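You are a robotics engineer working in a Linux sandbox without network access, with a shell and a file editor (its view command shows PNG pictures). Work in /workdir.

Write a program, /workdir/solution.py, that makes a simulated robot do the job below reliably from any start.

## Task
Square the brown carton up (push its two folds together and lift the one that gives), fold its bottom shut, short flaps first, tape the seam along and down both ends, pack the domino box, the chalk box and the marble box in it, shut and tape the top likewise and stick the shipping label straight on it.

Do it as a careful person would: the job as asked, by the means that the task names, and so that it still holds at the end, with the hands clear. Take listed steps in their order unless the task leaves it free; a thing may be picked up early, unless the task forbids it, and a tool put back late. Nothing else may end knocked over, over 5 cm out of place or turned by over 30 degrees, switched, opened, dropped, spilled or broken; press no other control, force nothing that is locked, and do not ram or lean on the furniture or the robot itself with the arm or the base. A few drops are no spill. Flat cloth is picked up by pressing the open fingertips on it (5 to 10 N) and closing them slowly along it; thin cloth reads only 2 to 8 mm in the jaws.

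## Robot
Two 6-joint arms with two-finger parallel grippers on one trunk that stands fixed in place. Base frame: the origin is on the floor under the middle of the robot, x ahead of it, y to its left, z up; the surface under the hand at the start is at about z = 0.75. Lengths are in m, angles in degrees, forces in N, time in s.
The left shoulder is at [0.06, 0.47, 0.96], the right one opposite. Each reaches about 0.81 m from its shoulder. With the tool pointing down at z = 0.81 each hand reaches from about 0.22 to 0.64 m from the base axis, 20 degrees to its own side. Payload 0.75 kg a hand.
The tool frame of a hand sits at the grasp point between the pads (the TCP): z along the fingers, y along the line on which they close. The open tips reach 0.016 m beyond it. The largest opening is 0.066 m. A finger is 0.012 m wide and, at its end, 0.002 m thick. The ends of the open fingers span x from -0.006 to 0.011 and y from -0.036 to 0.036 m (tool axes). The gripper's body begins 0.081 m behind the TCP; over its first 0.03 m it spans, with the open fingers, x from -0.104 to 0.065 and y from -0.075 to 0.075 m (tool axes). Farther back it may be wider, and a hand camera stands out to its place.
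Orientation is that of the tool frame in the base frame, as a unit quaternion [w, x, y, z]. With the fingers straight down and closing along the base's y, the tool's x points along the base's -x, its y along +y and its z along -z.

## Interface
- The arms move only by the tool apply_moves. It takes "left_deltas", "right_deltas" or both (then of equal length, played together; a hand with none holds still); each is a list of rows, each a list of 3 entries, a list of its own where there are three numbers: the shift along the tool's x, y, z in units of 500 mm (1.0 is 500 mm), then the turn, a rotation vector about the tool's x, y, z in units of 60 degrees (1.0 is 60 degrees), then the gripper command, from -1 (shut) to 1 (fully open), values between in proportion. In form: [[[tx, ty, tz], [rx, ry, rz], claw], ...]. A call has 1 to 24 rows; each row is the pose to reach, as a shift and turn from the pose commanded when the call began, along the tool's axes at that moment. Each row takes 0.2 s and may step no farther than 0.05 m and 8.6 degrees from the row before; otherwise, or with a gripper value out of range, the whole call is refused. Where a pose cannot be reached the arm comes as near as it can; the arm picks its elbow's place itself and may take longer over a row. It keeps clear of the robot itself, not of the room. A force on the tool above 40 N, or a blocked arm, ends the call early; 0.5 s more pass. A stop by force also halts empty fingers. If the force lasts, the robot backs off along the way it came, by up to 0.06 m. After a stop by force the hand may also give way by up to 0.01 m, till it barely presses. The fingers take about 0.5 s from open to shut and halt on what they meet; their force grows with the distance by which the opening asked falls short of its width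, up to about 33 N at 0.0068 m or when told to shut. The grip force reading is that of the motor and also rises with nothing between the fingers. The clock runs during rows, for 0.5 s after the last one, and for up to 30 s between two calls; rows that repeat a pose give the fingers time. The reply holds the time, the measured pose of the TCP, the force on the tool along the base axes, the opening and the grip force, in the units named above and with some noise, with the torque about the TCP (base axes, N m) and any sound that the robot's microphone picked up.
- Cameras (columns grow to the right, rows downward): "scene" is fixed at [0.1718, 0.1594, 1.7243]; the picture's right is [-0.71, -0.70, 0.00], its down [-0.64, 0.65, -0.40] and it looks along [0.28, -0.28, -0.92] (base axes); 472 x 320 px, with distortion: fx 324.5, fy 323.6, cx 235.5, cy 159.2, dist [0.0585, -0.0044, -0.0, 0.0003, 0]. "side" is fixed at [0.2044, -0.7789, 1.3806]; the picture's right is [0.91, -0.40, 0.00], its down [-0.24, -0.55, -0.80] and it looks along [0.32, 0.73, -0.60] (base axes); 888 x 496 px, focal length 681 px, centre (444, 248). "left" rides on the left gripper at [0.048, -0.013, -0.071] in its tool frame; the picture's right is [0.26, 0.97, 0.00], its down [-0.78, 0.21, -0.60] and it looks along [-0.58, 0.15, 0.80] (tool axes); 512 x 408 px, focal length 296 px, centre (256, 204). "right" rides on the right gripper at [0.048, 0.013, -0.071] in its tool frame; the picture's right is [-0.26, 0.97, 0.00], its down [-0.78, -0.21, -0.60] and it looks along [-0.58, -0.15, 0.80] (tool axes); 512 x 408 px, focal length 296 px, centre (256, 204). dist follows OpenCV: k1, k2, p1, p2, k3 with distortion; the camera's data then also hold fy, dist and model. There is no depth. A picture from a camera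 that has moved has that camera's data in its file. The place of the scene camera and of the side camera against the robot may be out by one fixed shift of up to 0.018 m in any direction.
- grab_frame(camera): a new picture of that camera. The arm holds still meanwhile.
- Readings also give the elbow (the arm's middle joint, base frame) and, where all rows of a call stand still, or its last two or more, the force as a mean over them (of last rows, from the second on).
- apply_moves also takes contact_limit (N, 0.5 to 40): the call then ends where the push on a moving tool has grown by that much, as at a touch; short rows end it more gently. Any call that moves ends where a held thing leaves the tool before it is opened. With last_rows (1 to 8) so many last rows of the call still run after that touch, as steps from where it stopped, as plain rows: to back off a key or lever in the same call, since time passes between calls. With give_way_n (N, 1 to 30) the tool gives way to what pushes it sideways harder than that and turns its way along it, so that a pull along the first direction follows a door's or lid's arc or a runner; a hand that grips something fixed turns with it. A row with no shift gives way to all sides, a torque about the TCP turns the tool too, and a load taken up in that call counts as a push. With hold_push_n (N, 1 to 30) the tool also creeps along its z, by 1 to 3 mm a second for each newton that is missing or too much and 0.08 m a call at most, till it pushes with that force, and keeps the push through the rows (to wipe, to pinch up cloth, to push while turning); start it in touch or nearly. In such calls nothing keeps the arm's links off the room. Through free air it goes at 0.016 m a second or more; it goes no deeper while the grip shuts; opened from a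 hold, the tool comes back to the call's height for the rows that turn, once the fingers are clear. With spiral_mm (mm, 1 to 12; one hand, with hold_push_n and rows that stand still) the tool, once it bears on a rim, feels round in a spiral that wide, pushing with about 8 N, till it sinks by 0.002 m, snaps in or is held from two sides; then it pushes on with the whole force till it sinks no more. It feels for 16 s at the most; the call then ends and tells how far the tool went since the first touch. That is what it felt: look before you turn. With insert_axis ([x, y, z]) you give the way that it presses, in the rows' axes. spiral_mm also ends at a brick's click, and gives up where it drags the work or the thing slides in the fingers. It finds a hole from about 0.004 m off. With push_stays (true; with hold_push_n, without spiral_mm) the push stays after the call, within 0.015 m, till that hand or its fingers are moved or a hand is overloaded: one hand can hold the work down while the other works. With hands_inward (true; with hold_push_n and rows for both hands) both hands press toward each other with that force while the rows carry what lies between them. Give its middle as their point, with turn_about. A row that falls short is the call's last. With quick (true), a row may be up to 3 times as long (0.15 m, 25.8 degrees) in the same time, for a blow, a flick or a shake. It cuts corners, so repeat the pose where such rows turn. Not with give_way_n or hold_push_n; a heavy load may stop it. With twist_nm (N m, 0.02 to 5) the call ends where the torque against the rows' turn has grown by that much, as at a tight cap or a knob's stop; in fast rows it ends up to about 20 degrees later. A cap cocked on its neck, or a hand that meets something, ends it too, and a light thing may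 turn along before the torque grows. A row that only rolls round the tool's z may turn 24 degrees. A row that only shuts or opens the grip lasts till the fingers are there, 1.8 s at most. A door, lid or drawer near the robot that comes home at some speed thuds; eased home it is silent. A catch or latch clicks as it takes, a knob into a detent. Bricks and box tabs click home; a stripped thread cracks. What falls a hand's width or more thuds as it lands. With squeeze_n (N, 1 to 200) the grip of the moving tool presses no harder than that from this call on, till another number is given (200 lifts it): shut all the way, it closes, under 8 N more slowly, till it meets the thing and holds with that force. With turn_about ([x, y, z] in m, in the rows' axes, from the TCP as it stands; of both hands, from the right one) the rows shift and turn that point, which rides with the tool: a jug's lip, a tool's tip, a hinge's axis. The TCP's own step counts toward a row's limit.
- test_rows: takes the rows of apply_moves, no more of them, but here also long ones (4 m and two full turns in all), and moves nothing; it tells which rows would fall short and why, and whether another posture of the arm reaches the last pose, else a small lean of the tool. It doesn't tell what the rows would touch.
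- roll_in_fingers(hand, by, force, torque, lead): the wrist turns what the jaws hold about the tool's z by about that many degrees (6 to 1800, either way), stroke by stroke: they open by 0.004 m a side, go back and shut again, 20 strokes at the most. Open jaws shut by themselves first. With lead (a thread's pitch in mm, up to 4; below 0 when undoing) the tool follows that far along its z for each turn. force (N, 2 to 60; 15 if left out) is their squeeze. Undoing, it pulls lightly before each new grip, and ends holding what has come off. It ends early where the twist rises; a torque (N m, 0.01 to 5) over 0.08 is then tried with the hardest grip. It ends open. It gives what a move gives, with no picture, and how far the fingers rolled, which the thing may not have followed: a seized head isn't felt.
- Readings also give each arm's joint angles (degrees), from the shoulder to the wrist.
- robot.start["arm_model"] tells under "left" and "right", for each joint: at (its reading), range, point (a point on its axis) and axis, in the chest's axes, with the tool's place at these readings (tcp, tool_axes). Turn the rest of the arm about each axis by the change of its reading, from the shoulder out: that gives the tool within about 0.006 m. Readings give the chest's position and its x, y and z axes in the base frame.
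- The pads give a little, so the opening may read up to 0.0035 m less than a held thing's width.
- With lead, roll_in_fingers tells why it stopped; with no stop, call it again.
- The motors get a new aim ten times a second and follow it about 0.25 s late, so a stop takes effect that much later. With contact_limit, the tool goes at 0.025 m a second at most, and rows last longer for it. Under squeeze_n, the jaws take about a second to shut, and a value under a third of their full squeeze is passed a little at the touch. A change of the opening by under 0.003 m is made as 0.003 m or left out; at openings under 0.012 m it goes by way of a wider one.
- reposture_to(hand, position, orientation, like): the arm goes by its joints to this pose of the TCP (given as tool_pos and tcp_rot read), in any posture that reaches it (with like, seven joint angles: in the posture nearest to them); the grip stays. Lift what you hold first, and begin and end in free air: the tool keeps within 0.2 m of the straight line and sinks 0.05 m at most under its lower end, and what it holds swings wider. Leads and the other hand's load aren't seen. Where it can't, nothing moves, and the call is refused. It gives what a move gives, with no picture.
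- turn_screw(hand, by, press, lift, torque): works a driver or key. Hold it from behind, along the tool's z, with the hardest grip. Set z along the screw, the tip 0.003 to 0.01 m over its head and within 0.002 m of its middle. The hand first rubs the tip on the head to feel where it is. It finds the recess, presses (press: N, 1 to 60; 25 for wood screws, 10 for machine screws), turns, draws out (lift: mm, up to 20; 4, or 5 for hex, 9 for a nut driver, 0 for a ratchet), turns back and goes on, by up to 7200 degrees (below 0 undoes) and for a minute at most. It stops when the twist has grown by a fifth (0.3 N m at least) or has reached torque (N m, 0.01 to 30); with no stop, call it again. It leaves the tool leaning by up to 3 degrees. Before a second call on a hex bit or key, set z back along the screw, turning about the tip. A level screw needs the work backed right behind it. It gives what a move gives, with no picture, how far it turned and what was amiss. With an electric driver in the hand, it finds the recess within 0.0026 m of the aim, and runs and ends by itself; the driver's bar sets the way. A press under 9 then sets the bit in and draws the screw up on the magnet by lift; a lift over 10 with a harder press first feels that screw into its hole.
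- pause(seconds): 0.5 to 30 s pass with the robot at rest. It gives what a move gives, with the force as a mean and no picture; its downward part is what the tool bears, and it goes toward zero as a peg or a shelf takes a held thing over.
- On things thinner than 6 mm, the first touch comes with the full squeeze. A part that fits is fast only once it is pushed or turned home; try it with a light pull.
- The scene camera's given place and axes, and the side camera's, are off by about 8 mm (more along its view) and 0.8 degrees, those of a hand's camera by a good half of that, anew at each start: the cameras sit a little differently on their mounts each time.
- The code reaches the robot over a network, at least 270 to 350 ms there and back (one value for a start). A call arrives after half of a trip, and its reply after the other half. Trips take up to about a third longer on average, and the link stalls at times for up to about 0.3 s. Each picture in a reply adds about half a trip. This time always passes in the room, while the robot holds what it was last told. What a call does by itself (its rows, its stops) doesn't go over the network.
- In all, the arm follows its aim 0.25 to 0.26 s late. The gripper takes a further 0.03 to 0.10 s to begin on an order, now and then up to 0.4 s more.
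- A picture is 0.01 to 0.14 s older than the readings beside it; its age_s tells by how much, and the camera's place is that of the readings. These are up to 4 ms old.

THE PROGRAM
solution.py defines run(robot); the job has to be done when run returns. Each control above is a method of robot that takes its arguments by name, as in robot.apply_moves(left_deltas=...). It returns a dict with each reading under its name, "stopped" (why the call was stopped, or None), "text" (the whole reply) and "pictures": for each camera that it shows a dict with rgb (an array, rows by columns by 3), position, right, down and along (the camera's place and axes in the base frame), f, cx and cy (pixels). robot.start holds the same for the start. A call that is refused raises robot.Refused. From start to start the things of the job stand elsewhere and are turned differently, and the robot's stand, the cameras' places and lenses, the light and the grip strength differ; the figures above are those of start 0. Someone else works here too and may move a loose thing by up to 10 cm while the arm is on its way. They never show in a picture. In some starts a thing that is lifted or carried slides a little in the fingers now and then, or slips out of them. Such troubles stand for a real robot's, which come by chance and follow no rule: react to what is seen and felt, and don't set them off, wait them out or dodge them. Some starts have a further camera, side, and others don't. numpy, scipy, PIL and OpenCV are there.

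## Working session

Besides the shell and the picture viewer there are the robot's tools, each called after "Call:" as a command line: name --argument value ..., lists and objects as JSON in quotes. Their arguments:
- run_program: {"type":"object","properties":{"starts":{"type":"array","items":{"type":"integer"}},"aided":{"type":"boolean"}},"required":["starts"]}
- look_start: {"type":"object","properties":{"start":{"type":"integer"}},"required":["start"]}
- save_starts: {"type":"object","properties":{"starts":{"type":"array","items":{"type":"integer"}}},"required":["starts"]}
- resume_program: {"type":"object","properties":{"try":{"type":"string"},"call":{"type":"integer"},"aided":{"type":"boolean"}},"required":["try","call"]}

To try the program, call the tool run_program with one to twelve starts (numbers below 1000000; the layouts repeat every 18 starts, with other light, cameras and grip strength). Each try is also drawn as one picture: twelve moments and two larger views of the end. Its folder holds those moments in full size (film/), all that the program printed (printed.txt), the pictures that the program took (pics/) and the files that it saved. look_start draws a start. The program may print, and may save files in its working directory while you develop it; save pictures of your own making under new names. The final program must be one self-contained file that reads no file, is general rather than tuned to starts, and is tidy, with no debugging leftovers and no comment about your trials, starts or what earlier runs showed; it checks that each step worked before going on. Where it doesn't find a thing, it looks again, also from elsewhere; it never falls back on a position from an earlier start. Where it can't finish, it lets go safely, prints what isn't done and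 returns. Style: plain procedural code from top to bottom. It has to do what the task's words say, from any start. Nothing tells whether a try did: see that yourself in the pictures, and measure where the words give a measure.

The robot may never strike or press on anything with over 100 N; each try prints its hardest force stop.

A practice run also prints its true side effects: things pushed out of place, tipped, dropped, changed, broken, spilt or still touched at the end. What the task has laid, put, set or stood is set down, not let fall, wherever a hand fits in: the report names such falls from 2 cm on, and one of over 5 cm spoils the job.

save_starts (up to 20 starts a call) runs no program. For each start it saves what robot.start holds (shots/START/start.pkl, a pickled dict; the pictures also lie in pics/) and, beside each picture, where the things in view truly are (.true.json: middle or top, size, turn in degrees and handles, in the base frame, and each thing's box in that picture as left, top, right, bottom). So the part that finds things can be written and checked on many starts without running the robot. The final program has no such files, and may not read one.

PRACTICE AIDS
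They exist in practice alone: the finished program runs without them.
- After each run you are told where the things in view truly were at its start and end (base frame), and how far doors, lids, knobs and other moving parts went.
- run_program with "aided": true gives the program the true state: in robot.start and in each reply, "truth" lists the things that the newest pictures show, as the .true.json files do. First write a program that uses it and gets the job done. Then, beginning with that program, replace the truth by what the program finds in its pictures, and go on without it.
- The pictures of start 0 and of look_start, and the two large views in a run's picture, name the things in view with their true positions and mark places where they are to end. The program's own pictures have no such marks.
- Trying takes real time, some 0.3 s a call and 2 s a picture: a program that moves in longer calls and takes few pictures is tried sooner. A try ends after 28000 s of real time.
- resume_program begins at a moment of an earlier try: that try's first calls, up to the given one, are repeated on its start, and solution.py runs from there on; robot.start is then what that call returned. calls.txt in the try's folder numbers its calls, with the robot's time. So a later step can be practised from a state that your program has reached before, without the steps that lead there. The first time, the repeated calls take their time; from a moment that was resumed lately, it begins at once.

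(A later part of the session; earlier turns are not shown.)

```bash
cd /workdir && cat src/h_turn.py src/i_fold.py src/y_job.py; cat dev/q3.py dev/full.py dev/e56.py | head -150
```

```text
# ---------------------------------------------------------------- turning the carton

WORK_YAW = -22      # the heading of the seam at the work spot
PIVOT = np.array([0.055, 0, -0.035])        # where the hands squeeze the carton to tumble it, in its axes


def upright(closed):
    """The place of the carton at the work spot, with an open end up and the other one open or closed."""
    height = HIGH + (0.002 if closed else FLAP)
    return np.r_[work_spot() + Z * height, WORK_YAW, 0, 0, 90, np.zeros(4), np.full(4, 90 * closed)]


def carton_points(x):
    """Points on the carton's edges, in its own axes."""
    return shape_of(carton_blocks(x))[0][:, 0]


def carrying(x, goal, axes, lift):
    """The carton's middle and axes on a low way to the goal, where it has the given axes."""
    points, spin = carton_points(x), turn_of(axes @ carton_axes(x).T)
    parts = np.linspace(0, 1, int(max(norm(spin) / 6.5, norm(goal[:2] - x[:2]) / (0.008 + lift / 3))) + 2)[1:]
    way = []
    for part, up in [(0, 0.3), (0, 0.65), *((f, 1) for f in (0, *parts)), (1, 0.65), (1, 0.35), (1, 0.15), (1, -0.03)]:
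        R = turn(spin * part) @ carton_axes(x)
        way.append((np.r_[x[:2] + part * (goal[:2] - x[:2]), S['table'] + up * lift - (points @ R[2]).min()], R))
    return way


def carry_carton(goal, lift):
    """Pinch a flap of the carton's working end and stand the carton at the goal. False if it was lost on the way."""
    def pinch(k, side, sense):
        centre, R, _ = carton_blocks(S['things']['carton'])[4 + k - NEAR]
        return centre + R[:, 2] * (FLAP / 2 - 0.018), axes_zy(R[:, 1] * sind(side) - R[:, 2] * cosd(side), R[:, 0] * sense)

    def poses_of(option, every=4):
        x, (p, R) = S['things']['carton'], pinch(*option[1:4])
        at, axes = x[:3] + carton_axes(x) @ p, carton_axes(x) @ R
        axes = axes_zy(axes[:, 2] - Z * option[4], axes[:, 1])
        way = carrying(x, goal, about_z(goal[YAW] + option[0]), lift)
        held = [(c + K @ p, K @ R, -1.0) for c, K in way[::-every][::-1]]
        return [backed((at, axes), 0.06), (at, axes, claw(0.04)), *held, backed(held[-1], 0.05)]

    def options():
        x, found = S['things']['carton'], []
        points, blocks = carton_points(x), carton_blocks(x)
        for half in (0, 180):
            way = carrying(x, goal, about_z(goal[YAW] + half), lift)
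            crowded = 6 * ramp(min(clearance((c + points @ K.T, 0), room('carton', 'table')) for c, K in way), 0.03, -0.01) ** 2
            for k, side, sense, dip in product(range(NEAR if lift else LEFT, RIGHT + 1), (0, 25, -25), (1, -1), (0, 0.14)):
                p, R = pinch(k, side, sense)
                free = clearance((p + gripper_points(0.04) @ R.T, 0), blocks[:4 + k - NEAR] + blocks[5 + k - NEAR:])
                if free > 0.008 and (carton_axes(x) @ p)[2] > 0.04 and x[k] < 50:
                    found.append((crowded + len(way) / 20 + dip, (half, k, side, sense, dip)))
        return found

    poses = poses_of(reach_for('carton', 'right', options, poses_of), 1)
    move(right=poses[0])
    move(right=poses[1], step=0.015, hold=1)
    set_grip('right', -1, hold=4, squeeze_n=200)
    held = 0.001 < gap('right') < 0.008 and carry('right', poses[2:-1])
    set_grip('right', claw(0.03))
    move(right=backed(aim('right'), 0.05))
    return held


def stands_at(goal):
    x = S['things']['carton']
    return abs(x[PITCH]) + abs(x[TILT]) < 1 and norm(x[:2] - goal[:2]) < 0.015 and abs(x[YAW] - goal[YAW]) < 7


def stand_carton(goal, lift=0.035):
    """Stand the carton at the goal with its working end up. Without a lift it slides there."""
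    for _ in range(4):
        if stands_at(goal):
            return
        before = S['things']['carton']
        held = carry_carton(goal, lift)
        S['things']['carton'] = np.r_[goal[:SHEAR], before[SHEAR:]]
        see_carton(flaps=(NEAR, FAR, LEFT, RIGHT), shear=True, guesses=[] if held else [before])
    check(stands_at(goal), 'the carton does not stand where it is to be worked on')


def stand_on_flaps():
    """Stand the squared carton at the work spot with the end up that faced the robot: its bottom."""
    x = S['things']['carton']
    S['things']['carton'] = np.r_[x[:3], x[YAW] - 180, 0, 90, 180 - x[SHEAR], np.zeros(8)]
    stand_carton(upright(False))


def tumbling(x, part, lift):
    """The place of the carton that stood upside down at x, while it tumbles on to its far end."""
    place = np.r_[x[:3], x[YAW] * (1 - part), 90 * part - 180, x[TILT:]]
    pivot = (1 - part) * (x[:3] + carton_axes(x) @ PIVOT) + part * (work_spot() + [0.075, 0.03, 0])
    place[:2] = (pivot - carton_axes(place) @ PIVOT)[:2]
    place[2] = S['table'] + lift - (carton_points(x) @ carton_axes(place)[2]).min()
    return place


def squeezing(x, out=0.0, force=9.0):
    """Both hands on the long walls of the carton at x: the open left one turns with it, the shut right one is its pivot."""
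    w, pivot = heading(x[YAW] + 90), x[:3] + carton_axes(x) @ PIVOT
    axes = dict(left=carton_axes(x) @ axes_zx(-Y, Z), right=axes_zx(w * cosd(8) - Z * sind(8), -Z))
    return {hand: (*placed(pivot - SIDE[hand] * w * (WIDE + CARD + out), axes[hand], (0.002, 0, TIP + 0.001)),
                   -SIDE[hand], SIDE[hand] * w * force) for hand in HANDS}


def tumble():
    """Squeeze the carton between the hands and lay it on its far end."""
    def beside(part, up):
        return {hand: shifted(target, Z * up) for hand, target in squeezing(tumbling(x, part, 0), 0.03).items()}

    x = S['things']['carton']
    for hand in HANDS:
        approach(hand, [hand], lambda hand: [beside(0, 0.05)[hand]] + [squeezing(tumbling(x, f, 0.02))[hand] for f in (0, 0.3, 0.6, 1)])
    move(**squeezing(x, 0.02, 0))
    move(**squeezing(x, 0, 0), step=0.006)
    move(**squeezing(x), step=0.0006, hold=1)
    follow(**{hand: between(aim(hand), squeezing(tumbling(x, 0, 0.02))[hand], 4) for hand in HANDS})
    sweep(lambda part: squeezing(tumbling(x, part, 0.02)), 0, 1, 0.055)
    S['things']['carton'] = tumbling(x, 1, 0)
    move(**squeezing(tumbling(x, 1, -0.002)), step=0.005, hold=1)
    move(**squeezing(tumbling(x, 1, -0.002), 0.003, 0), step=0.001)
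    move(**beside(1, 0))
    move(**beside(1, 0.06))


def turn_over(goal):
    """Turn the carton with its shut bottom over and stand it at the goal."""
    x = S['things']['carton']
    S['things']['carton'] = np.r_[x[:3], x[YAW], -180, 0, 180 - x[SHEAR], np.zeros(4), np.full(4, 90)]
    for _ in range(3):
        before = S['things']['carton']
        tumble()
        see_carton(guesses=[before])
        if S['things']['carton'][PITCH] > -135:
            return stand_carton(goal)
    raise Failed('the carton does not turn over')


# ---------------------------------------------------------------- folding the flaps

FLANK = np.array([0.0075, 0, TIP])      # the lower edge of the fingertips of a leaning hand


def seam():
    """The upright carton's middle, the way along its seam toward the robot, and the way across it to the left."""
    x = S['things']['carton']
    return x[:3], -heading(x[YAW]), heading(x[YAW] + 90)


def outward(k):
    return heading(S['things']['carton'][YAW] + (180, 0, 90, -90)[k - NEAR])


def on_flap(k, angle, far, off=0.002):
    """The point `far` from the fold of a flap that stands at `angle`, and `off` outside its middle plane."""
    out = outward(k)
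    hinge = seam()[0] + (out * (WIDE + CARD / 2) + Z * HIGH if k >= LEFT else out * (LONG + CARD / 2) + Z * (HIGH - CARD))
    return hinge + (Z * cosd(angle) - out * sind(angle)) * far + (out * cosd(angle) + Z * sind(angle)) * off


def leaning(near, left):
    """The direction of fingers whose hand leans by these angles toward the carton's near end and to its left."""
    _, t, w = seam()
    return unit(-t * np.tan(np.radians(near)) - w * np.tan(np.radians(left)) - Z)


def note_flaps(**angles):
    for k, name in enumerate(('near', 'far', 'left', 'right'), NEAR):
        S['things']['carton'][k] = angles.get(name, S['things']['carton'][k])


def on_short_flaps(angle, left=0, sense=1):
    """The lower finger of the left hand on the near flap, and the far finger of the right hand on the far flap.

    They bear with their pads, for the carton would slip off the bare fingers and fall flat again."""
    _, t, w = seam()
    push = {k: -(outward(k) * cosd(angle) + Z * sind(angle)) * 3 * ramp(angle, 0, 30) for k in (NEAR, FAR)}
    width = np.interp(angle, (55, 85), (0.036, 0.012))
    near = placed(on_flap(NEAR, angle, 0.056 - 0.016 * ramp(angle, 50, 100)) + w * 0.018, axes_zy(leaning(46, left), Z * sense),
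                  (0.0025, -sense * (width / 2 + 0.002 * ramp(angle, 40, 60)), TIP))
    far = placed(on_flap(FAR, angle, 0.056) + w * 0.018, axes_zy(leaning(-8 - 12 * ramp(angle, 20, 90), -15), t), (0.0025, -0.033, TIP))
    return dict(left=(*near, claw(width), push[NEAR]), right=(*far, 1.0, push[FAR]))


def astride(near, left, up, force=0.0):
    """The open right hand with the tip of its near finger at this place over the middle of the carton's top."""
    middle, t, w = seam()
    point = middle + t * near + w * left + Z * (HIGH + up)
    return (*placed(point, axes_zy(leaning(-20, -15), t), (0.0025, 0.034, TIP)), 1.0, -Z * force)


def on_edge(k, angle, near, azimuth, lean, force):
    """A shut hand that bears down on the edge of a long flap with the flank of its fingers, from that flap's side.

    The fingers do not slip there, whereas the carton would slide away from a push on the flap's face."""
    t = seam()[1]
    R = axes_zx(-(outward(k) * cosd(azimuth) + t * sind(azimuth)) * sind(lean) - Z * cosd(lean), -Z)
    return (*placed(on_flap(k, angle, FLAP) + t * near, R, FLANK + [0.0066, 0, -0.022]), -1.0, force)


def on_long_flap(k, angle, azimuth):
    """The left hand folding the left flap, or the right hand folding the right one till its tips are on the left one."""
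    force = -np.interp(angle, (-25, 0), (2.5, 5)) * (Z + outward(k) * 0.3 * ramp(angle, 70, 45))
    if k == LEFT:
        return on_edge(k, angle, 0.087, azimuth, 90 - 14 * ramp(angle, 45, 70), force)
    return on_edge(k, angle, -0.045, azimuth, 90 - 33 * ramp(angle, 30, 78), force - Z * 3 * ramp(angle, 72, 84))


def pressing(near, left, R, width=0.0):
    """A hand with these axes that presses on the carton's top at this place from its middle."""
    middle, t, w = seam()
    return (*placed(middle + t * near + w * left + Z * (HIGH + 0.002), R, FLANK), claw(width), -Z * 12)


def from_left(azimuths, leans):
    """Axes of the left hand leaning to the left, and turned by an azimuth toward the carton's near end."""
    _, t, w = seam()
    return [axes_zx(-(w * cosd(a) + t * sind(a)) * sind(lean) - Z * cosd(lean), -Z) for a, lean in product(azimuths, leans)]


def check_bearing(hand):
    """A hand that presses on the carton sinks far if it has missed it, and stays high if something is in the way."""
    check(abs(pose(hand)[0][2] - aim(hand)[0][2]) < 0.008, f'the {hand} hand does not bear on the carton as it should')


def set_on(hand, target):
    """Lower a hand from above on to what it is to press, and press."""
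    move(**{hand: shifted(target, Z * 0.008)}, step=0.02)
    move(**{hand: target[:3]}, step=0.004)
    move(**{hand: target}, hold=2)
    check_bearing(hand)


def press(hand, targets):
    """Bring a hand over the target that suits it best and press there."""
    set_on(hand, approach(hand, targets, lambda target: [shifted(target, Z * 0.045), target]))


def lift_off(hand, by=Z * 0.045):
    """Ease a hand's push and take it away."""
    follow(**{hand: between(aim(hand), shifted(aim(hand), Z * 0.012), 4) + between(shifted(aim(hand), Z * 0.012), shifted(aim(hand), by), 4)})


def fold_short_flaps():
    """Fold both short flaps in, and keep them down with the right hand."""
    first = min(-15, *S['things']['carton'][NEAR:LEFT] - 12)
    approach('right', [0], lambda _: [shifted(on_short_flaps(first)['right'], Z * 0.04), astride(0.047, 0.01, 0)])
    how = approach('left', list(product((0, 12, 24), (1, -1))), lambda how: [
        shifted(on_short_flaps(first, *how)['left'], Z * 0.04 + seam()[1] * 0.035), *(on_short_flaps(a, *how)['left'] for a in (50, 100))])
    move(**on_short_flaps(first, *how), step=0.02)
    sweep(lambda angle: on_short_flaps(angle, *how), first, 100, 4.5, hold=1)
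    move(right=astride(0.03, 0.014, 0.0025, 3), step=0.005)
    move(right=astride(0.047, 0.01, -0.0145, 5.5), step=0.005, hold=1)
    note_flaps(near=90, far=90)
    shift('left', Z * 0.09 + seam()[1] * 0.07)


def fold_long_flap(hand, k, azimuths, goal):
    """Set a hand on a long flap and fold it to an angle. Gives the function for that hand's further poses."""
    first = S['things']['carton'][k]
    azimuth = approach(hand, azimuths, lambda azimuth: [shifted(on_long_flap(k, first, azimuth), Z * 0.04)]
                       + [on_long_flap(k, angle, azimuth) for angle in (first, 45, 70, 85)])

    def poses_at(angle):
        return {hand: on_long_flap(k, angle, azimuth)}

    set_on(hand, poses_at(first)[hand])
    sweep(poses_at, first, goal, 4, hold=1)
    check_bearing(hand)
    return poses_at


def hold_seam():
    """Press on both long flaps with the left hand, near the carton's near end."""
    press('left', [pressing(0.068, 0, R, 0.036 / abs(R[:, 1] @ seam()[2])) for R in from_left((55, 70, 42), (45, 35, 55))])


def fold_long_flaps():
    """Fold the left flap and then the right one over the short ones. The hands take turns in holding them down."""
    w = seam()[2]
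    poses_at = fold_long_flap('left', LEFT, (33, 20, 8), 42)
    move(right=astride(0.045, 0.002, 0.01), step=0.006)
    move(right=astride(0.03, -0.004, 0.06), step=0.012)
    move(right=astride(0, -0.02, 0.12))
    sweep(poses_at, 42, 86, 4, hold=1)
    note_flaps(left=90)
    press('right', [pressing(-0.055, 0.035, axes_zy(leaning(-6, left), w)) for left in (0, -8)])
    lift_off('left')
    press('left', [pressing(0.045, 0.03, R) for R in from_left((25, 12, 38), (48, 40))])
    lift_off('right')
    fold_long_flap('right', RIGHT, (0, -15, 15), 84)
    note_flaps(right=90)
    lift_off('left')
    hold_seam()
    lift_off('right')


# ---------------------------------------------------------------- the job

def close_bottom():
    stand_on_flaps()
    close_end()


def fill():
    turn_over(pack_spot())
    pack()


def close_top():
    stand_carton(upright(True), 0)
    close_end()


STEPS = (('finding the things', survey), ('squaring the carton up', square_up), ('shutting and taping the bottom', close_bottom),
         ('packing the boxes', fill), ('shutting and taping the top', close_top), ('sticking the label on', stick_label))
exec(open('/workdir/dev/u.py').read())
tip=np.array(list(product((-0.003,0.008),(-0.002,0.002),[0]))); up=np.array(list(product((-0.01,0.013),(-0.01,0.01),[-0.019])))
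for slant in (0,12,24,36):
  for spin in (-30,-15,0,15,30,45,60,90):
    o=[]
    for lean in (12,16,20,24,28,32):
        R=tip_axes(X,lean,slant,spin); a=tip@R.T; b=up@R.T
        k=np.lexsort((a[:,2],np.round(a[:,0],4)))[0]; c=a[k,2]-a[:,2].min(); j=b[:,0].argmin()
        o.append('%d:%.1f/%+3.0f'%(lean,c*1000,np.degrees(np.arctan2(a[k,0]-b[j,0],b[j,2]-a[k,2]))))
    print(slant,'%3d'%spin,'  '.join(o))

def logged(name,text=lambda r,*a:''):
    f=globals()[name]
    def g(*a,**k):
        r=f(*a,**k)
        try: t=text(r,*a)
        except Exception as e: t=repr(e)
        if t is not None: open('log.txt','a').write('%d %s %s\n'%(DBG['n'],name,t))
        return r
    globals()[name]=g
def cstate(*a): return '%s %s %s'%(np.round(S['things']['carton'][:3]*1000).astype(int),np.round(S['things']['carton'][3:11]).astype(int),ctext())
def marked(name):
    def t(*a):
        k=DBG.setdefault('count',{}); k[name]=k.get(name,0)+1
        if 'DRY' not in globals(): mark('%s%d'%(name,k[name]))
        return cstate()
    logged(name,t)
def lab(*a):
    l=DBG['now'].get('shipping label'); m,t,w=seam(); c=ctruth()
    if c: m=c[0]+c[1]@A(-.075*cosd(c[2]),0,.075*sind(c[2])+.0015)
    return l and (np.round(A(t,w,Z)@(l['centre']-m)*1000),l['yaw'],l['tilt'],l['foot_top_z'],ctext()[:30])
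for n in 'survey square_up stand_on_flaps fold_short_flaps fold_long_flaps take_gun put_gun_back close_end turn_over pack stand_carton'.split(): marked(n)
logged('see_gun',lambda *a:'%s piv %.1f %s'%(np.round(S['right']['point']*1000,1),np.degrees(np.arcsin(S['right']['held'][1][2,0])),gtext()))
logged('start_tape',lambda r:'%s %s'%(r,gtext())); logged('tape_shown',lambda r,*a:np.round(r*100).astype(int).tolist() if np.isfinite(r).all() else np.round(r,2))
logged('taped',lambda r:r); logged('open_carton',cstate); logged('folds_give',lambda r,x,plan:(r,plan[1])); logged('overbend',cstate); logged('take_label',lab); logged('stick_label',lab)
logged('still_there',lambda r,*a:None if r else a[0]); logged('set_box',lambda r,*a:a[:2])
def stages(first=0):
    for name,step in STEPS[first:]:
        globals()[step.__name__]()
    for h in HANDS: park(h)
    print('DONE')

def logged(name,text=lambda r,*a:''):
    f=globals()[name]
    def g(*a,**k):
        r=f(*a,**k)
        try: t=text(r,*a)
        except Exception as e: t=repr(e)
        if t is not None: open('log.txt','a').write('%d %s %s\n'%(DBG['n'],name,t))
        return r
    globals()[name]=g
def cstate(*a): return '%s %s %s'%(np.round(S['things']['carton'][:3]*1000).astype(int),np.round(S['things']['carton'][3:11]).astype(int),ctext())
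def marked(name):
    def t(*a):
        k=DBG.setdefault('count',{}); k[name]=k.get(name,0)+1
        if 'DRY' not in globals(): mark('%s%d'%(name,k[name]))
        return cstate()
    logged(name,t)
def lab(*a):
    l=DBG['now'].get('shipping label'); m,t,w=seam(); c=ctruth()
    if c: m=c[0]+c[1]@A(-.075*cosd(c[2]),0,.075*sind(c[2])+.0015)
    return l and (np.round(A(t,w,Z)@(l['centre']-m)*1000),l['yaw'],l['tilt'],l['foot_top_z'],ctext()[:30])
for n in 'survey square_up stand_on_flaps fold_short_flaps fold_long_flaps take_gun put_gun_back close_end turn_over pack stand_carton'.split(): marked(n)
logged('see_gun',lambda *a:'%s piv %.1f %s'%(np.round(S['right']['point']*1000,1),np.degrees(np.arcsin(S['right']['held'][1][2,0])),gtext()))
logged('start_tape',lambda r:'%s %s'%(r,gtext())); logged('tape_shown',lambda r,*a:np.round(r*100).astype(int).tolist() if np.isfinite(r).all() else np.round(r,2))
logged('taped',lambda r:r); logged('open_carton',lambda r:r); logged('take_label',lab); logged('stick_label',lab)
logged('still_there',lambda r,*a:None if r else a[0]); logged('set_box',lambda r,*a:a[:2])
def stages(first=0):
    for name,step in STEPS[first:]:
        globals()[step.__name__]()
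    for h in HANDS: park(h)
    print('DONE')

def run(robot):
    DBG['quiet']=True; begin(robot); guarded(stages)
```

```bash
cd /workdir && python dev/q3.py; cat runs/081_start0/log.txt; cat runs/081_start0/printed.txt | tail -20; ls runs | tail; cat dev/e60.py | tail -30; cat dev/all.txt
```

```text
0 -30 12:2.4/+16  16:3.2/+12  20:3.9/ +8  24:4.7/ +4  28:5.4/ -0  32:6.1/ -4
0 -15 12:2.4/+13  16:3.2/ +9  20:4.0/ +5  24:4.7/ +1  28:5.5/ -3  32:6.2/ -7
0   0 12:2.3/ +8  16:3.0/ +4  20:3.8/ +0  24:4.5/ -4  28:5.2/ -8  32:5.8/-12
0  15 12:2.4/+13  16:3.2/ +9  20:4.0/ +5  24:4.7/ +1  28:5.5/ -3  32:6.2/ -7
0  30 12:2.4/+16  16:3.2/+12  20:3.9/ +8  24:4.7/ +4  28:5.4/ -0  32:6.1/ -4
0  45 12:2.2/+17  16:2.9/+13  20:3.6/ +9  24:4.3/ +5  28:5.0/ +1  32:5.6/ -3
0  60 12:1.9/+17  16:2.5/+13  20:3.1/ +9  24:3.6/ +5  28:4.2/ +1  32:4.8/ -3
0  90 12:0.8/+11  16:1.1/ +7  20:1.4/ +3  24:1.6/ -1  28:1.9/ -5  32:2.1/ -9
12 -30 12:3.1/+17  16:3.7/+13  20:4.3/ +8  24:5.0/ +4  28:5.7/ -0  32:6.4/ -4
12 -15 12:2.8/+14  16:3.5/+10  20:4.1/ +5  24:4.8/ +1  28:5.5/ -3  32:6.1/ -8
12   0 12:2.2/ +9  16:3.0/ +5  20:3.7/ +0  24:4.4/ -4  28:5.1/ -9  32:5.7/-13
12  15 12:2.6/+12  16:3.4/ +9  20:4.1/ +5  24:4.9/ +1  28:5.6/ -3  32:6.3/ -7
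12  30 12:1.9/+16  16:2.7/+12  20:3.4/ +8  24:4.2/ +4  28:4.9/ -0  32:5.6/ -4
12  45 12:1.2/+17  16:1.8/+13  20:2.5/ +9  24:3.2/ +5  28:3.8/ +1  32:4.5/ -3
12  60 12:1.1/+17  16:1.3/+13  20:1.6/ +9  24:2.0/ +5  28:2.6/ +1  32:3.1/ -3
12  90 12:0.8/+12  16:1.1/ +8  20:1.3/ +3  24:1.6/ -1  28:1.8/ -6  32:2.1/-10
24 -30 12:4.0/+19  16:4.6/+14  20:5.2/ +9  24:5.8/ +5  28:6.3/ -0  32:6.8/ -5
24 -15 12:3.2/+16  16:3.8/+11  20:4.5/ +6  24:5.1/ +1  28:5.7/ -4  32:6.3/ -9
24   0 12:2.1/+11  16:2.8/ +6  20:3.4/ +0  24:4.1/ -5  28:4.7/-10  32:5.3/-16
24  15 12:2.6/+13  16:3.3/ +9  20:4.1/ +5  24:4.7/ +1  28:5.4/ -3  32:6.1/ -7
24  30 12:1.8/+16  16:2.1/+12  20:2.8/ +8  24:3.5/ +4  28:4.1/ -0  32:4.8/ -4
24  45 12:1.7/+18  16:1.9/+14  20:2.0/+10  24:2.2/ +6  28:2.5/ +1  32:3.1/ -3
24  60 12:1.5/+19  16:1.7/+15  20:1.9/+10  24:2.1/ +5  28:2.3/ +1  32:2.5/ -4
24  90 12:0.8/+14  16:1.0/ +9  20:1.2/ +4  24:1.5/ -2  28:1.7/ -7  32:1.9/-12
36 -30 12:4.8/+22  16:5.4/+16  20:5.9/+11  24:6.4/ +5  28:6.9/ -0  32:7.3/ -6
36 -15 12:3.5/+20  16:4.0/+14  20:4.6/ +8  24:5.2/ +1  28:5.7/ -5  32:6.2/-11
36   0 12:1.9/+14  16:2.5/ +7  20:3.0/ +0  24:3.6/ -7  28:4.2/-13  32:4.7/-20
36  15 12:2.6/+13  16:3.2/ +9  20:3.8/ +5  24:4.4/ +1  28:5.0/ -3  32:5.6/ -7
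36  30 12:2.4/+17  16:2.5/+13  20:2.6/ +9  24:2.7/ +4  28:3.2/ -0  32:3.7/ -5
36  45 12:2.1/+20  16:2.3/+16  20:2.4/+11  24:2.6/ +6  28:2.7/ +1  32:2.9/ -3
36  60 12:1.8/+22  16:1.9/+17  20:2.1/+12  24:2.3/ +6  28:2.5/ +1  32:2.7/ -4
36  90 12:0.7/+18  16:0.9/+11  20:1.1/ +5  24:1.3/ -2  28:1.5/ -8  32:1.7/-15
53 folds_give (False, (0.025, 11, 24, -15))
56 open_carton TypeError('<lambda>() takes 1 positional argument but 2 were given')
62 see_carton [ 403 -173  756] [59  0 90  3  0  0  0  0] C[ 409 -165  756] y60.0 up[ 0  0 90] th2 
77 folds_give (False, (0.025, 9, 12, -30))
80 open_carton TypeError('<lambda>() takes 1 positional argument but 2 were given')
86 see_carton [ 409 -166  754] [58  0 90  3  0  0  0  0] C[ 415 -159  756] y59.8 up[ 0  0 90] th2 
102 folds_give (True, (0.025, 8, 36, -30))
109 open_carton TypeError('<lambda>() takes 1 positional argument but 2 were given')
115 see_carton [ 422 -220  824] [91  0 90 79  0  0  0  0] C[ 425 -215  827] y-88.7 up[ 0  0 90] th80 
124 overbend [ 415 -208  828] [92  0 90 90  0  0  0  0] C[ 423 -199  829] y-89.4 up[ 0  0 90] th92 
130 see_carton [ 419 -206  824] [90  0 90 91  0  0  0  0] C[ 423 -199  829] y-89.4 up[ 0  0 90] th92 
130 square_up [ 419 -206  824] [90  0 90 91  0  0  0  0] C[ 423 -199  829] y-89.4 up[ 0  0 90] th92 
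147 see_carton [ 387 -152  874] [-22   0   0  94   1  -2  -1   1] C[ 393 -146  876] y-21.7 up[  0 -90   0] th85 
147 stand_carton [ 387 -152  874] [-22   0   0  94   1  -2  -1   1] C[ 393 -146  876] y-21.7 up[  0 -90   0] th85 
147 stand_on_flaps [ 387 -152  874] [-22   0   0  94   1  -2  -1   1] C[ 393 -146  876] y-21.7 up[  0 -90   0] th85 
155 fold_short_flaps [ 387 -152  874] [-22   0   0  94  90  90  -1   1] C[ 384 -144  876] y-22.5 up[  0 -90   0] th88 lbo=106 rbo=109
074_start2
075_start2
076_start2
077_start0
077_start1
077_start3
078_start3
079_start1
080_start3
081_start0

def stages():
    DBG['worst']={}
    say('   ',[plan_opening(S['things']['carton'],h)[0][1] for h in (0.003,)])
    square_up(); stand_on_flaps(); fold_short_flaps(); say('   ',np.round(S['left']['aim']),{k:(round(v[0]),v[1]) for k,v in DBG['worst'].items()})
009_start0:survey 009_start1:survey 060_start2:survey 060_start3:survey 060_start4:survey 060_start5:survey 060_start6:survey 009_start7:survey 060_start8:survey
```

```bash
cd /workdir && cat src/j_tape.py src/l_label.py
```

```text
# ---------------------------------------------------------------- taping

GRIP = np.array([-0.083, -0.0255, 0.023])       # where the lying gun is gripped
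NOSE = np.array([0.104, -0.067, 0])             # the corner on which it is tipped up
GUN_MIDDLE = np.array([-0.01, -0.017, 0.029])
GUN_WAY = [np.array(q, float) for q in ((-10, -12, 122, 90, 55, 130), (0, -12, 102, 0, 16, 0), (0, -12, 102, 0, -16, 0),
                                        (0, -12, 105, -85, -40, 88))]       # turns the wrist over while the gun hangs
GUN_LEAN = 7        # the hand leans on the handle so that its camera sees the handle's end
GUN_EDGES = np.concatenate([        # what that camera sees of the held gun: the roll, the handle and its foot
    ring_edges((0.0017, 0.0029, 0.052), 0.0554, 14, 165, 240), ring_edges((0.0017, 0.0029, 0.052), 0.039, 8, 165, 230),
    ring_edges((0.0017, 0.0029, 0.048), 0.0382, 7, 165, 225),
    line_edges((-0.075, -0.0141, 0.04), (-0.188, -0.0141, 0.04), piece=0.009),
    line_edges((-0.1, -0.0352, 0.03), (-0.175, -0.0352, 0.03), piece=0.011),
    line_edges((-0.1906, -0.0175, 0.0415), (-0.1906, -0.0335, 0.0415), piece=0.004),
    line_edges((-0.0568, -0.0135, 0.012), (-0.0568, -0.0355, 0.012), piece=0.005)])
END, TOP = LONG + CARD + 0.012, HIGH + 0.014       # the roller's middle on an end wall and on the top


def gun_axes(tilt, t):
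    """The axes of the upright gun whose nose points down and by `tilt` toward t, the way that it tapes."""
    return axes_zx(np.cross(Z, t), t * sind(tilt) - Z * cosd(tilt))


def gun_in_hand(x):
    """The gun's place in the right hand when its handle is shifted by x[:3] and turned by x[3:] in the jaws."""
    R = turn(x[3:]) @ np.diag([1.0, -1, -1])
    return x[:3] - R @ GRIP, R


def hold_gun(x):
    """Note how the gun sits in the right hand."""
    p, R = gun_in_hand(x)
    S['right'].update(held=(p, R), point=p + R @ ROLLER, load=p + SHAPES['gun'][0][::3, 0] @ R.T)


def see_gun(aside=0.0):
    """See how the hanging gun has slid and swung in the jaws. The roller is then led `aside` to the left of its line."""
    def model(x):
        at, axes = gun_in_hand(x)
        return moved((GUN_EDGES, []), p + R @ at, R @ axes)

    check(gap('right') > 0.015, 'the gun has slipped out of the hand')
    shot = dict(still_picture('right'), masks=[])
    p, R = shot['tool']
    fits = [refine([shot], model, (slide, -0.0005, deep, -1.5, GUN_LEAN - swung, 0), (0.0004, 0.0001, 0.0003, 0.2, 0.3, 0.15),
                   blurs=(4, 2.5, 1.6, 1)) for slide, deep, swung in product((-0.001, 0.004, 0.01, 0.017), (-0.002, 0.001), (0, 3, 6))]
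    x = max(fits, key=lambda fit: fit[2])[0]
    hold_gun(np.array([x[0], 0, x[2] + 0.004 - aside, 0, x[4], 0]))


def with_gun(spot, point, axes):
    """The right hand's pose that brings a spot of the gun to a point."""
    p, R = S['right']['held']
    return (*placed(point, axes @ R.T, p + R @ spot), -1.0)


def tipping(x, roll, swing):
    """The right hand's poses from the gun lying at x to the gun in the air. It is too heavy to be lifted level."""
    flat, t = about_z(x[YAW]), heading(x[YAW] + 180 - swing)
    first, last, nose = flat @ turn(X * roll), gun_axes(-62, t), x[:3] + flat @ NOSE
    poses = [with_gun(GRIP, x[:3] + flat @ GRIP, first)]
    for _, axes in between((nose, first), (nose, last), 16):
        poses.append(with_gun(NOSE, nose + Z * 0.01 * np.sqrt(1 - axes[2, 2] ** 2), axes))
    return poses + between(poses[-1], with_gun(NOSE, nose + Z * 0.15, gun_axes(-72, t)), 6)


def take_gun():
    """Pick the gun up and bring it over the table's far side. Gives where it lay and how it was taken."""
    def poses_of(option):
        poses = tipping(S['things']['gun'], *option)
        return [backed(poses[0], 0.1, 0.05)] + poses[::2]

    gripped = np.r_[np.zeros(4), GUN_LEAN, 0]
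    S['right']['held'] = gun_in_hand(gripped)
    options = [(abs(roll) / 20 + abs(swing - 30) / 60, (roll, swing)) for roll in (0, 6, 11) for swing in (0, 15, 30, 45)]
    option = reach_for('gun', 'right', lambda: options, poses_of)
    move(right=poses_of(option)[0])
    x = S['things'].pop('gun')
    poses = tipping(x, *option)
    move(right=(*poses[0][:2], claw(0.05)), step=0.02, hold=1)
    set_grip('right', -1, hold=4, squeeze_n=200)
    check(0.015 < gap('right') < 0.028, 'the gun was missed')
    hold_gun(gripped)
    follow(right=poses[1:17])
    S['right']['weight'] = Z * 4.5, S['right']['held'][1] @ (GUN_MIDDLE - GRIP)
    follow(right=poses[17:])
    swing_joints('right', GUN_WAY)
    return x, option


def put_gun_back(x, option):
    swing_joints('right', GUN_WAY[::-1])
    poses = tipping(x, *option)[::-1]
    swing_joints('right', [inverse('right', *poses[0][:2], near=GUN_WAY[0])])
    follow(right=poses[1:7])
    empty('right')
    follow(right=poses[7:], hold=1)
    set_grip('right', claw(0.05), hold=3)
    S['things']['gun'] = x
    move(right=backed(poses[-1], 0.1, 0.05))


def rolling(near, up, tilt, push=0 * Z):
    """The right hand's pose with the gun's roller at this place from the carton's middle."""
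    middle, t, _ = seam()
    return (*with_gun(ROLLER, middle + t * near + Z * up, gun_axes(tilt, t)), push)


def start_tape():
    """Press the roller on the far end and roll it up. The tape takes only over the seam's line; False if it is not heard to."""
    t = seam()[1]
    swing_joints('right', [inverse('right', *rolling(-END - 0.025, 0.13, 10)[:2], near=GUN_WAY[-1])])
    for aside in (0, -0.008, 0.008):
        see_gun(aside)
        move(right=rolling(-END - 0.014, -0.005, 14), step=0.02, hold=1)
        S['heard'] = ''
        move(right=rolling(-END, -0.005, 14, t * 8), step=0.003, hold=2)
        move(right=rolling(-END, TOP - 0.012, 14, t * 8), step=0.006)
        S['heard'] = S['heard'].rpartition('snap')[2]
        if 'rip' in S['heard']:
            return True
        move(right=rolling(-END - 0.02, TOP, 14), step=0.006)
    return False


def cut_tape():
    """Roll down the near end and tip the gun till its blade cuts."""
    t = seam()[1]
    move(right=rolling(END + 0.008, TOP - 0.004, -54), step=0.004)
    move(right=rolling(END + 0.006, TOP - 0.026, -54), step=0.004)
    move(right=rolling(END, TOP - 0.026, -54, -t * 10), step=0.003)
    move(right=rolling(END, -0.008, -54, -t * 10), step=0.006, hold=1)
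    S['heard'] = S['heard'].rpartition('rip')[2]
    for tilt in (-48, -42, -36, -30, -24):
        if 'snap' not in S['heard']:
            move(right=rolling(END, -0.008, tilt, -t * 9), step=0.006, hold=1)
    move(right=rolling(END + 0.03, 0, -30), step=0.006, hold=1)
    move(right=rolling(END + 0.01, 0.12, -25))


def lay_tape():
    """Roll the tape up the far end, along the seam and down the near end. The left hand lets go once the tape holds."""
    _, t, w = seam()
    if start_tape():
        for target in (rolling(-END + 0.004, TOP + 0.006, 14, t * 6), rolling(-END + 0.034, TOP + 0.003, 12),
                       rolling(-END + 0.034, TOP, 8, -Z * 7)):
            move(right=target, step=0.004)
        move(right=rolling(-0.025, TOP, -20, -Z * 8), step=0.008)
    if 'rip' not in S['heard'] or 'snap' in S['heard']:
        return shift('right', Z * 0.1)
    lift_off('left', Z * 0.05 + w * 0.06 + t * 0.02)
    press('left', [pressing(0, 0.06, R) for R in from_left((9, 20, 32, -5), (49, 57))])
    move(right=rolling(0.06, TOP, -45, -Z * 9), step=0.008)
    move(right=rolling(END - 0.012, TOP, -56, -Z * 8), step=0.008, hold=1)
    cut_tape()
    lift_off('left', Z * 0.1 + w * 0.1)
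    park('left')


def tape_shown(shots, points, normal):
    """How much deeper the colour is at points of the seam's line, on both its sides, than on the card beside them."""
    spots = points[:, None, None] + np.outer((-0.052, -0.044, -0.007, 0.007, 0.044, 0.052), seam()[2])[:, None]
    best = np.full(len(points), -np.inf)
    for shot in shots:
        level, pixels = np.log(cv2.blur(shot['rgb'], (3, 3)).astype(np.float32) + 10), project(shot, spots[:, :, 0])
        depth = sample(level[..., 0] - level[..., 2], pixels)[..., 0]
        seen = sample(free_view(shot), pixels).min((1, 2)) * (unit(shot['p'] - points.mean(0)) @ normal > 0.25)
        best = np.maximum(best, np.where(seen > 0, depth[:, 2:4].min(1) - np.median(depth[:, [0, 1, 4, 5]], 1), -np.inf))
    return best


def taped():
    """Whether the tape lies on all of the seam and down both ends."""
    shots = see_carton()
    middle, t, w = seam()
    shown = []
    for hand, out in (('left', t), ('right', -t)):
        points = middle + out * (LONG + CARD) + np.outer((0.022, 0.03, 0.038), Z)
        shots.append(look(hand, np.vstack([points - w * 0.06, points + w * 0.06]), 0.25, 50, out))
        shown.append(tape_shown(shots, points, out))
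    shown.append(tape_shown(shots, middle + Z * (HIGH + 0.002) + np.outer(np.linspace(-0.1, 0.1, 21), t), Z))
    return (np.concatenate(shown) > 0.12).all()


def close_end():
    """Fold the carton's upper end shut and tape it."""
    fold_short_flaps()
    fold_long_flaps()
    for _ in range(4):
        if not S['left']['push'].any():
            hold_seam()
        see_carton(['right'])
        taken = take_gun()
        lay_tape()
        put_gun_back(*taken)
        if not S['left']['push'].any() and taped():
            return
    raise Failed('the tape does not lie along all of the seam')


# ---------------------------------------------------------------- the label

HELD = 0.014        # how much of the label's end is between the fingers
LABEL_LEFT = 0.034      # how far to the left of the seam the label's middle goes


def on_label(point, way, pitch, sense, grip=-1.0):
    """The left hand with one finger over the other and its tips at a point. It points along a way and down by `pitch`."""
    return (*placed(point, axes_zy(way * cosd(pitch) - Z * sind(pitch), Z * sense), (0.002, 0, TIP)), grip)


def peeling(option):
    """The left hand's poses on to the label's free end, and away with it."""
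    x = S['things']['label']
    way = heading(x[YAW])
    end = x[:3] + Z * LABEL[2] - way * (LABEL[0] - HELD)
    return [on_label(end + way * on + Z * up, way, *option, claw(width)) for on, up, width in (
        (-0.035, 0.04, 0.035), (-0.027, 0.002, 0.035), (0, -0.003, 0.035), (-0.02, 0.035, 0), (-0.03, 0.08, 0), (-0.02, 0.12, 0))]


def laying(up, sense, back=0.0, grip=-1.0):
    """The left hand's pose with the label's held end this high over the carton and its free end at its place."""
    middle, t, w = seam()
    near = np.sqrt((2 * LABEL[0] - HELD) ** 2 - min(up, 0.045) ** 2) - LABEL[0] + back
    return on_label(middle + t * near + w * LABEL_LEFT + Z * (HIGH + 0.002 + up), -t, np.interp(up, (0.012, 0.045), (26, 12)), sense, grip)


def dabbing(near, width):
    """Poses of the right hand with its tips on the label, this far apart across it."""
    w = seam()[2]
    return [(*pressing(near, LABEL_LEFT, axes_zy(leaning(lean, 0), w * sense), width)[:3], -Z * 7)
            for lean in (-12, 0, -24) for sense in (1, -1)]


def take_label():
    """Peel the label off its feeder and hold it over the carton. Gives which finger is uppermost."""
    def options():
        costs = {sense: rate('left', [laying(up, sense) for up in (0.1, 0.045, 0.012)], room('carton'))[0] for sense in (1, -1)}
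        return [(abs(pitch - 22) / 20 + costs[sense], (pitch, sense)) for pitch, sense in product((22, 30, 38, 45), costs)]

    option = reach_for('label', 'left', options, peeling)
    poses = peeling(option)
    move(left=poses[1], hold=1)
    move(left=poses[2], step=0.008, hold=1)
    set_grip('left', -1, hold=4, squeeze_n=200)
    for target, step in zip(poses[3:], (0.005, 0.008, 0.02)):
        move(left=target, step=step)
    S['left']['load'] = outline([-0.038, -0.04, 0], [0.038, 0.04, 0.115])
    approach('left', [option[1]], lambda sense: [laying(up, sense) for up in (0.1, 0.045, 0.012)])
    S['left']['load'] = None
    return option[1]


def stick_label():
    """Lay the label's free end on the carton, pin it there, let go of the other end and press it all down."""
    sense = take_label()
    middle, t, w = seam()
    look('right', middle + Z * 0.12 + w * LABEL_LEFT + np.outer((-0.06, 0, 0.06), t), 0.3, 45, -w)
    for up in (0.06, 0.045, 0.03, 0.02):
        move(left=laying(up, sense), step=0.005, hold=1)
    press('right', dabbing(-0.04, 0.05))
    move(left=laying(0.02, sense, 0, claw(0.014)), hold=3)
    move(left=laying(0.018, sense, 0.03, claw(0.014)), step=0.004, hold=1)
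    move(left=laying(0.06, sense, 0.06, claw(0.014)))
    park('left')
    for near in (-0.015, 0.015, 0.04):
        target = pressing(near, LABEL_LEFT, aim('right')[1], 0.05)
        move(right=shifted(aim('right'), Z * 0.025), step=0.01)
        move(right=shifted(target, Z * 0.025))
        set_on('right', (*target[:3], -Z * 7))
    lift_off('right')
    look('right', middle + Z * HIGH + w * LABEL_LEFT + np.outer((-0.06, 0, 0.06), t), 0.28, 15)
```

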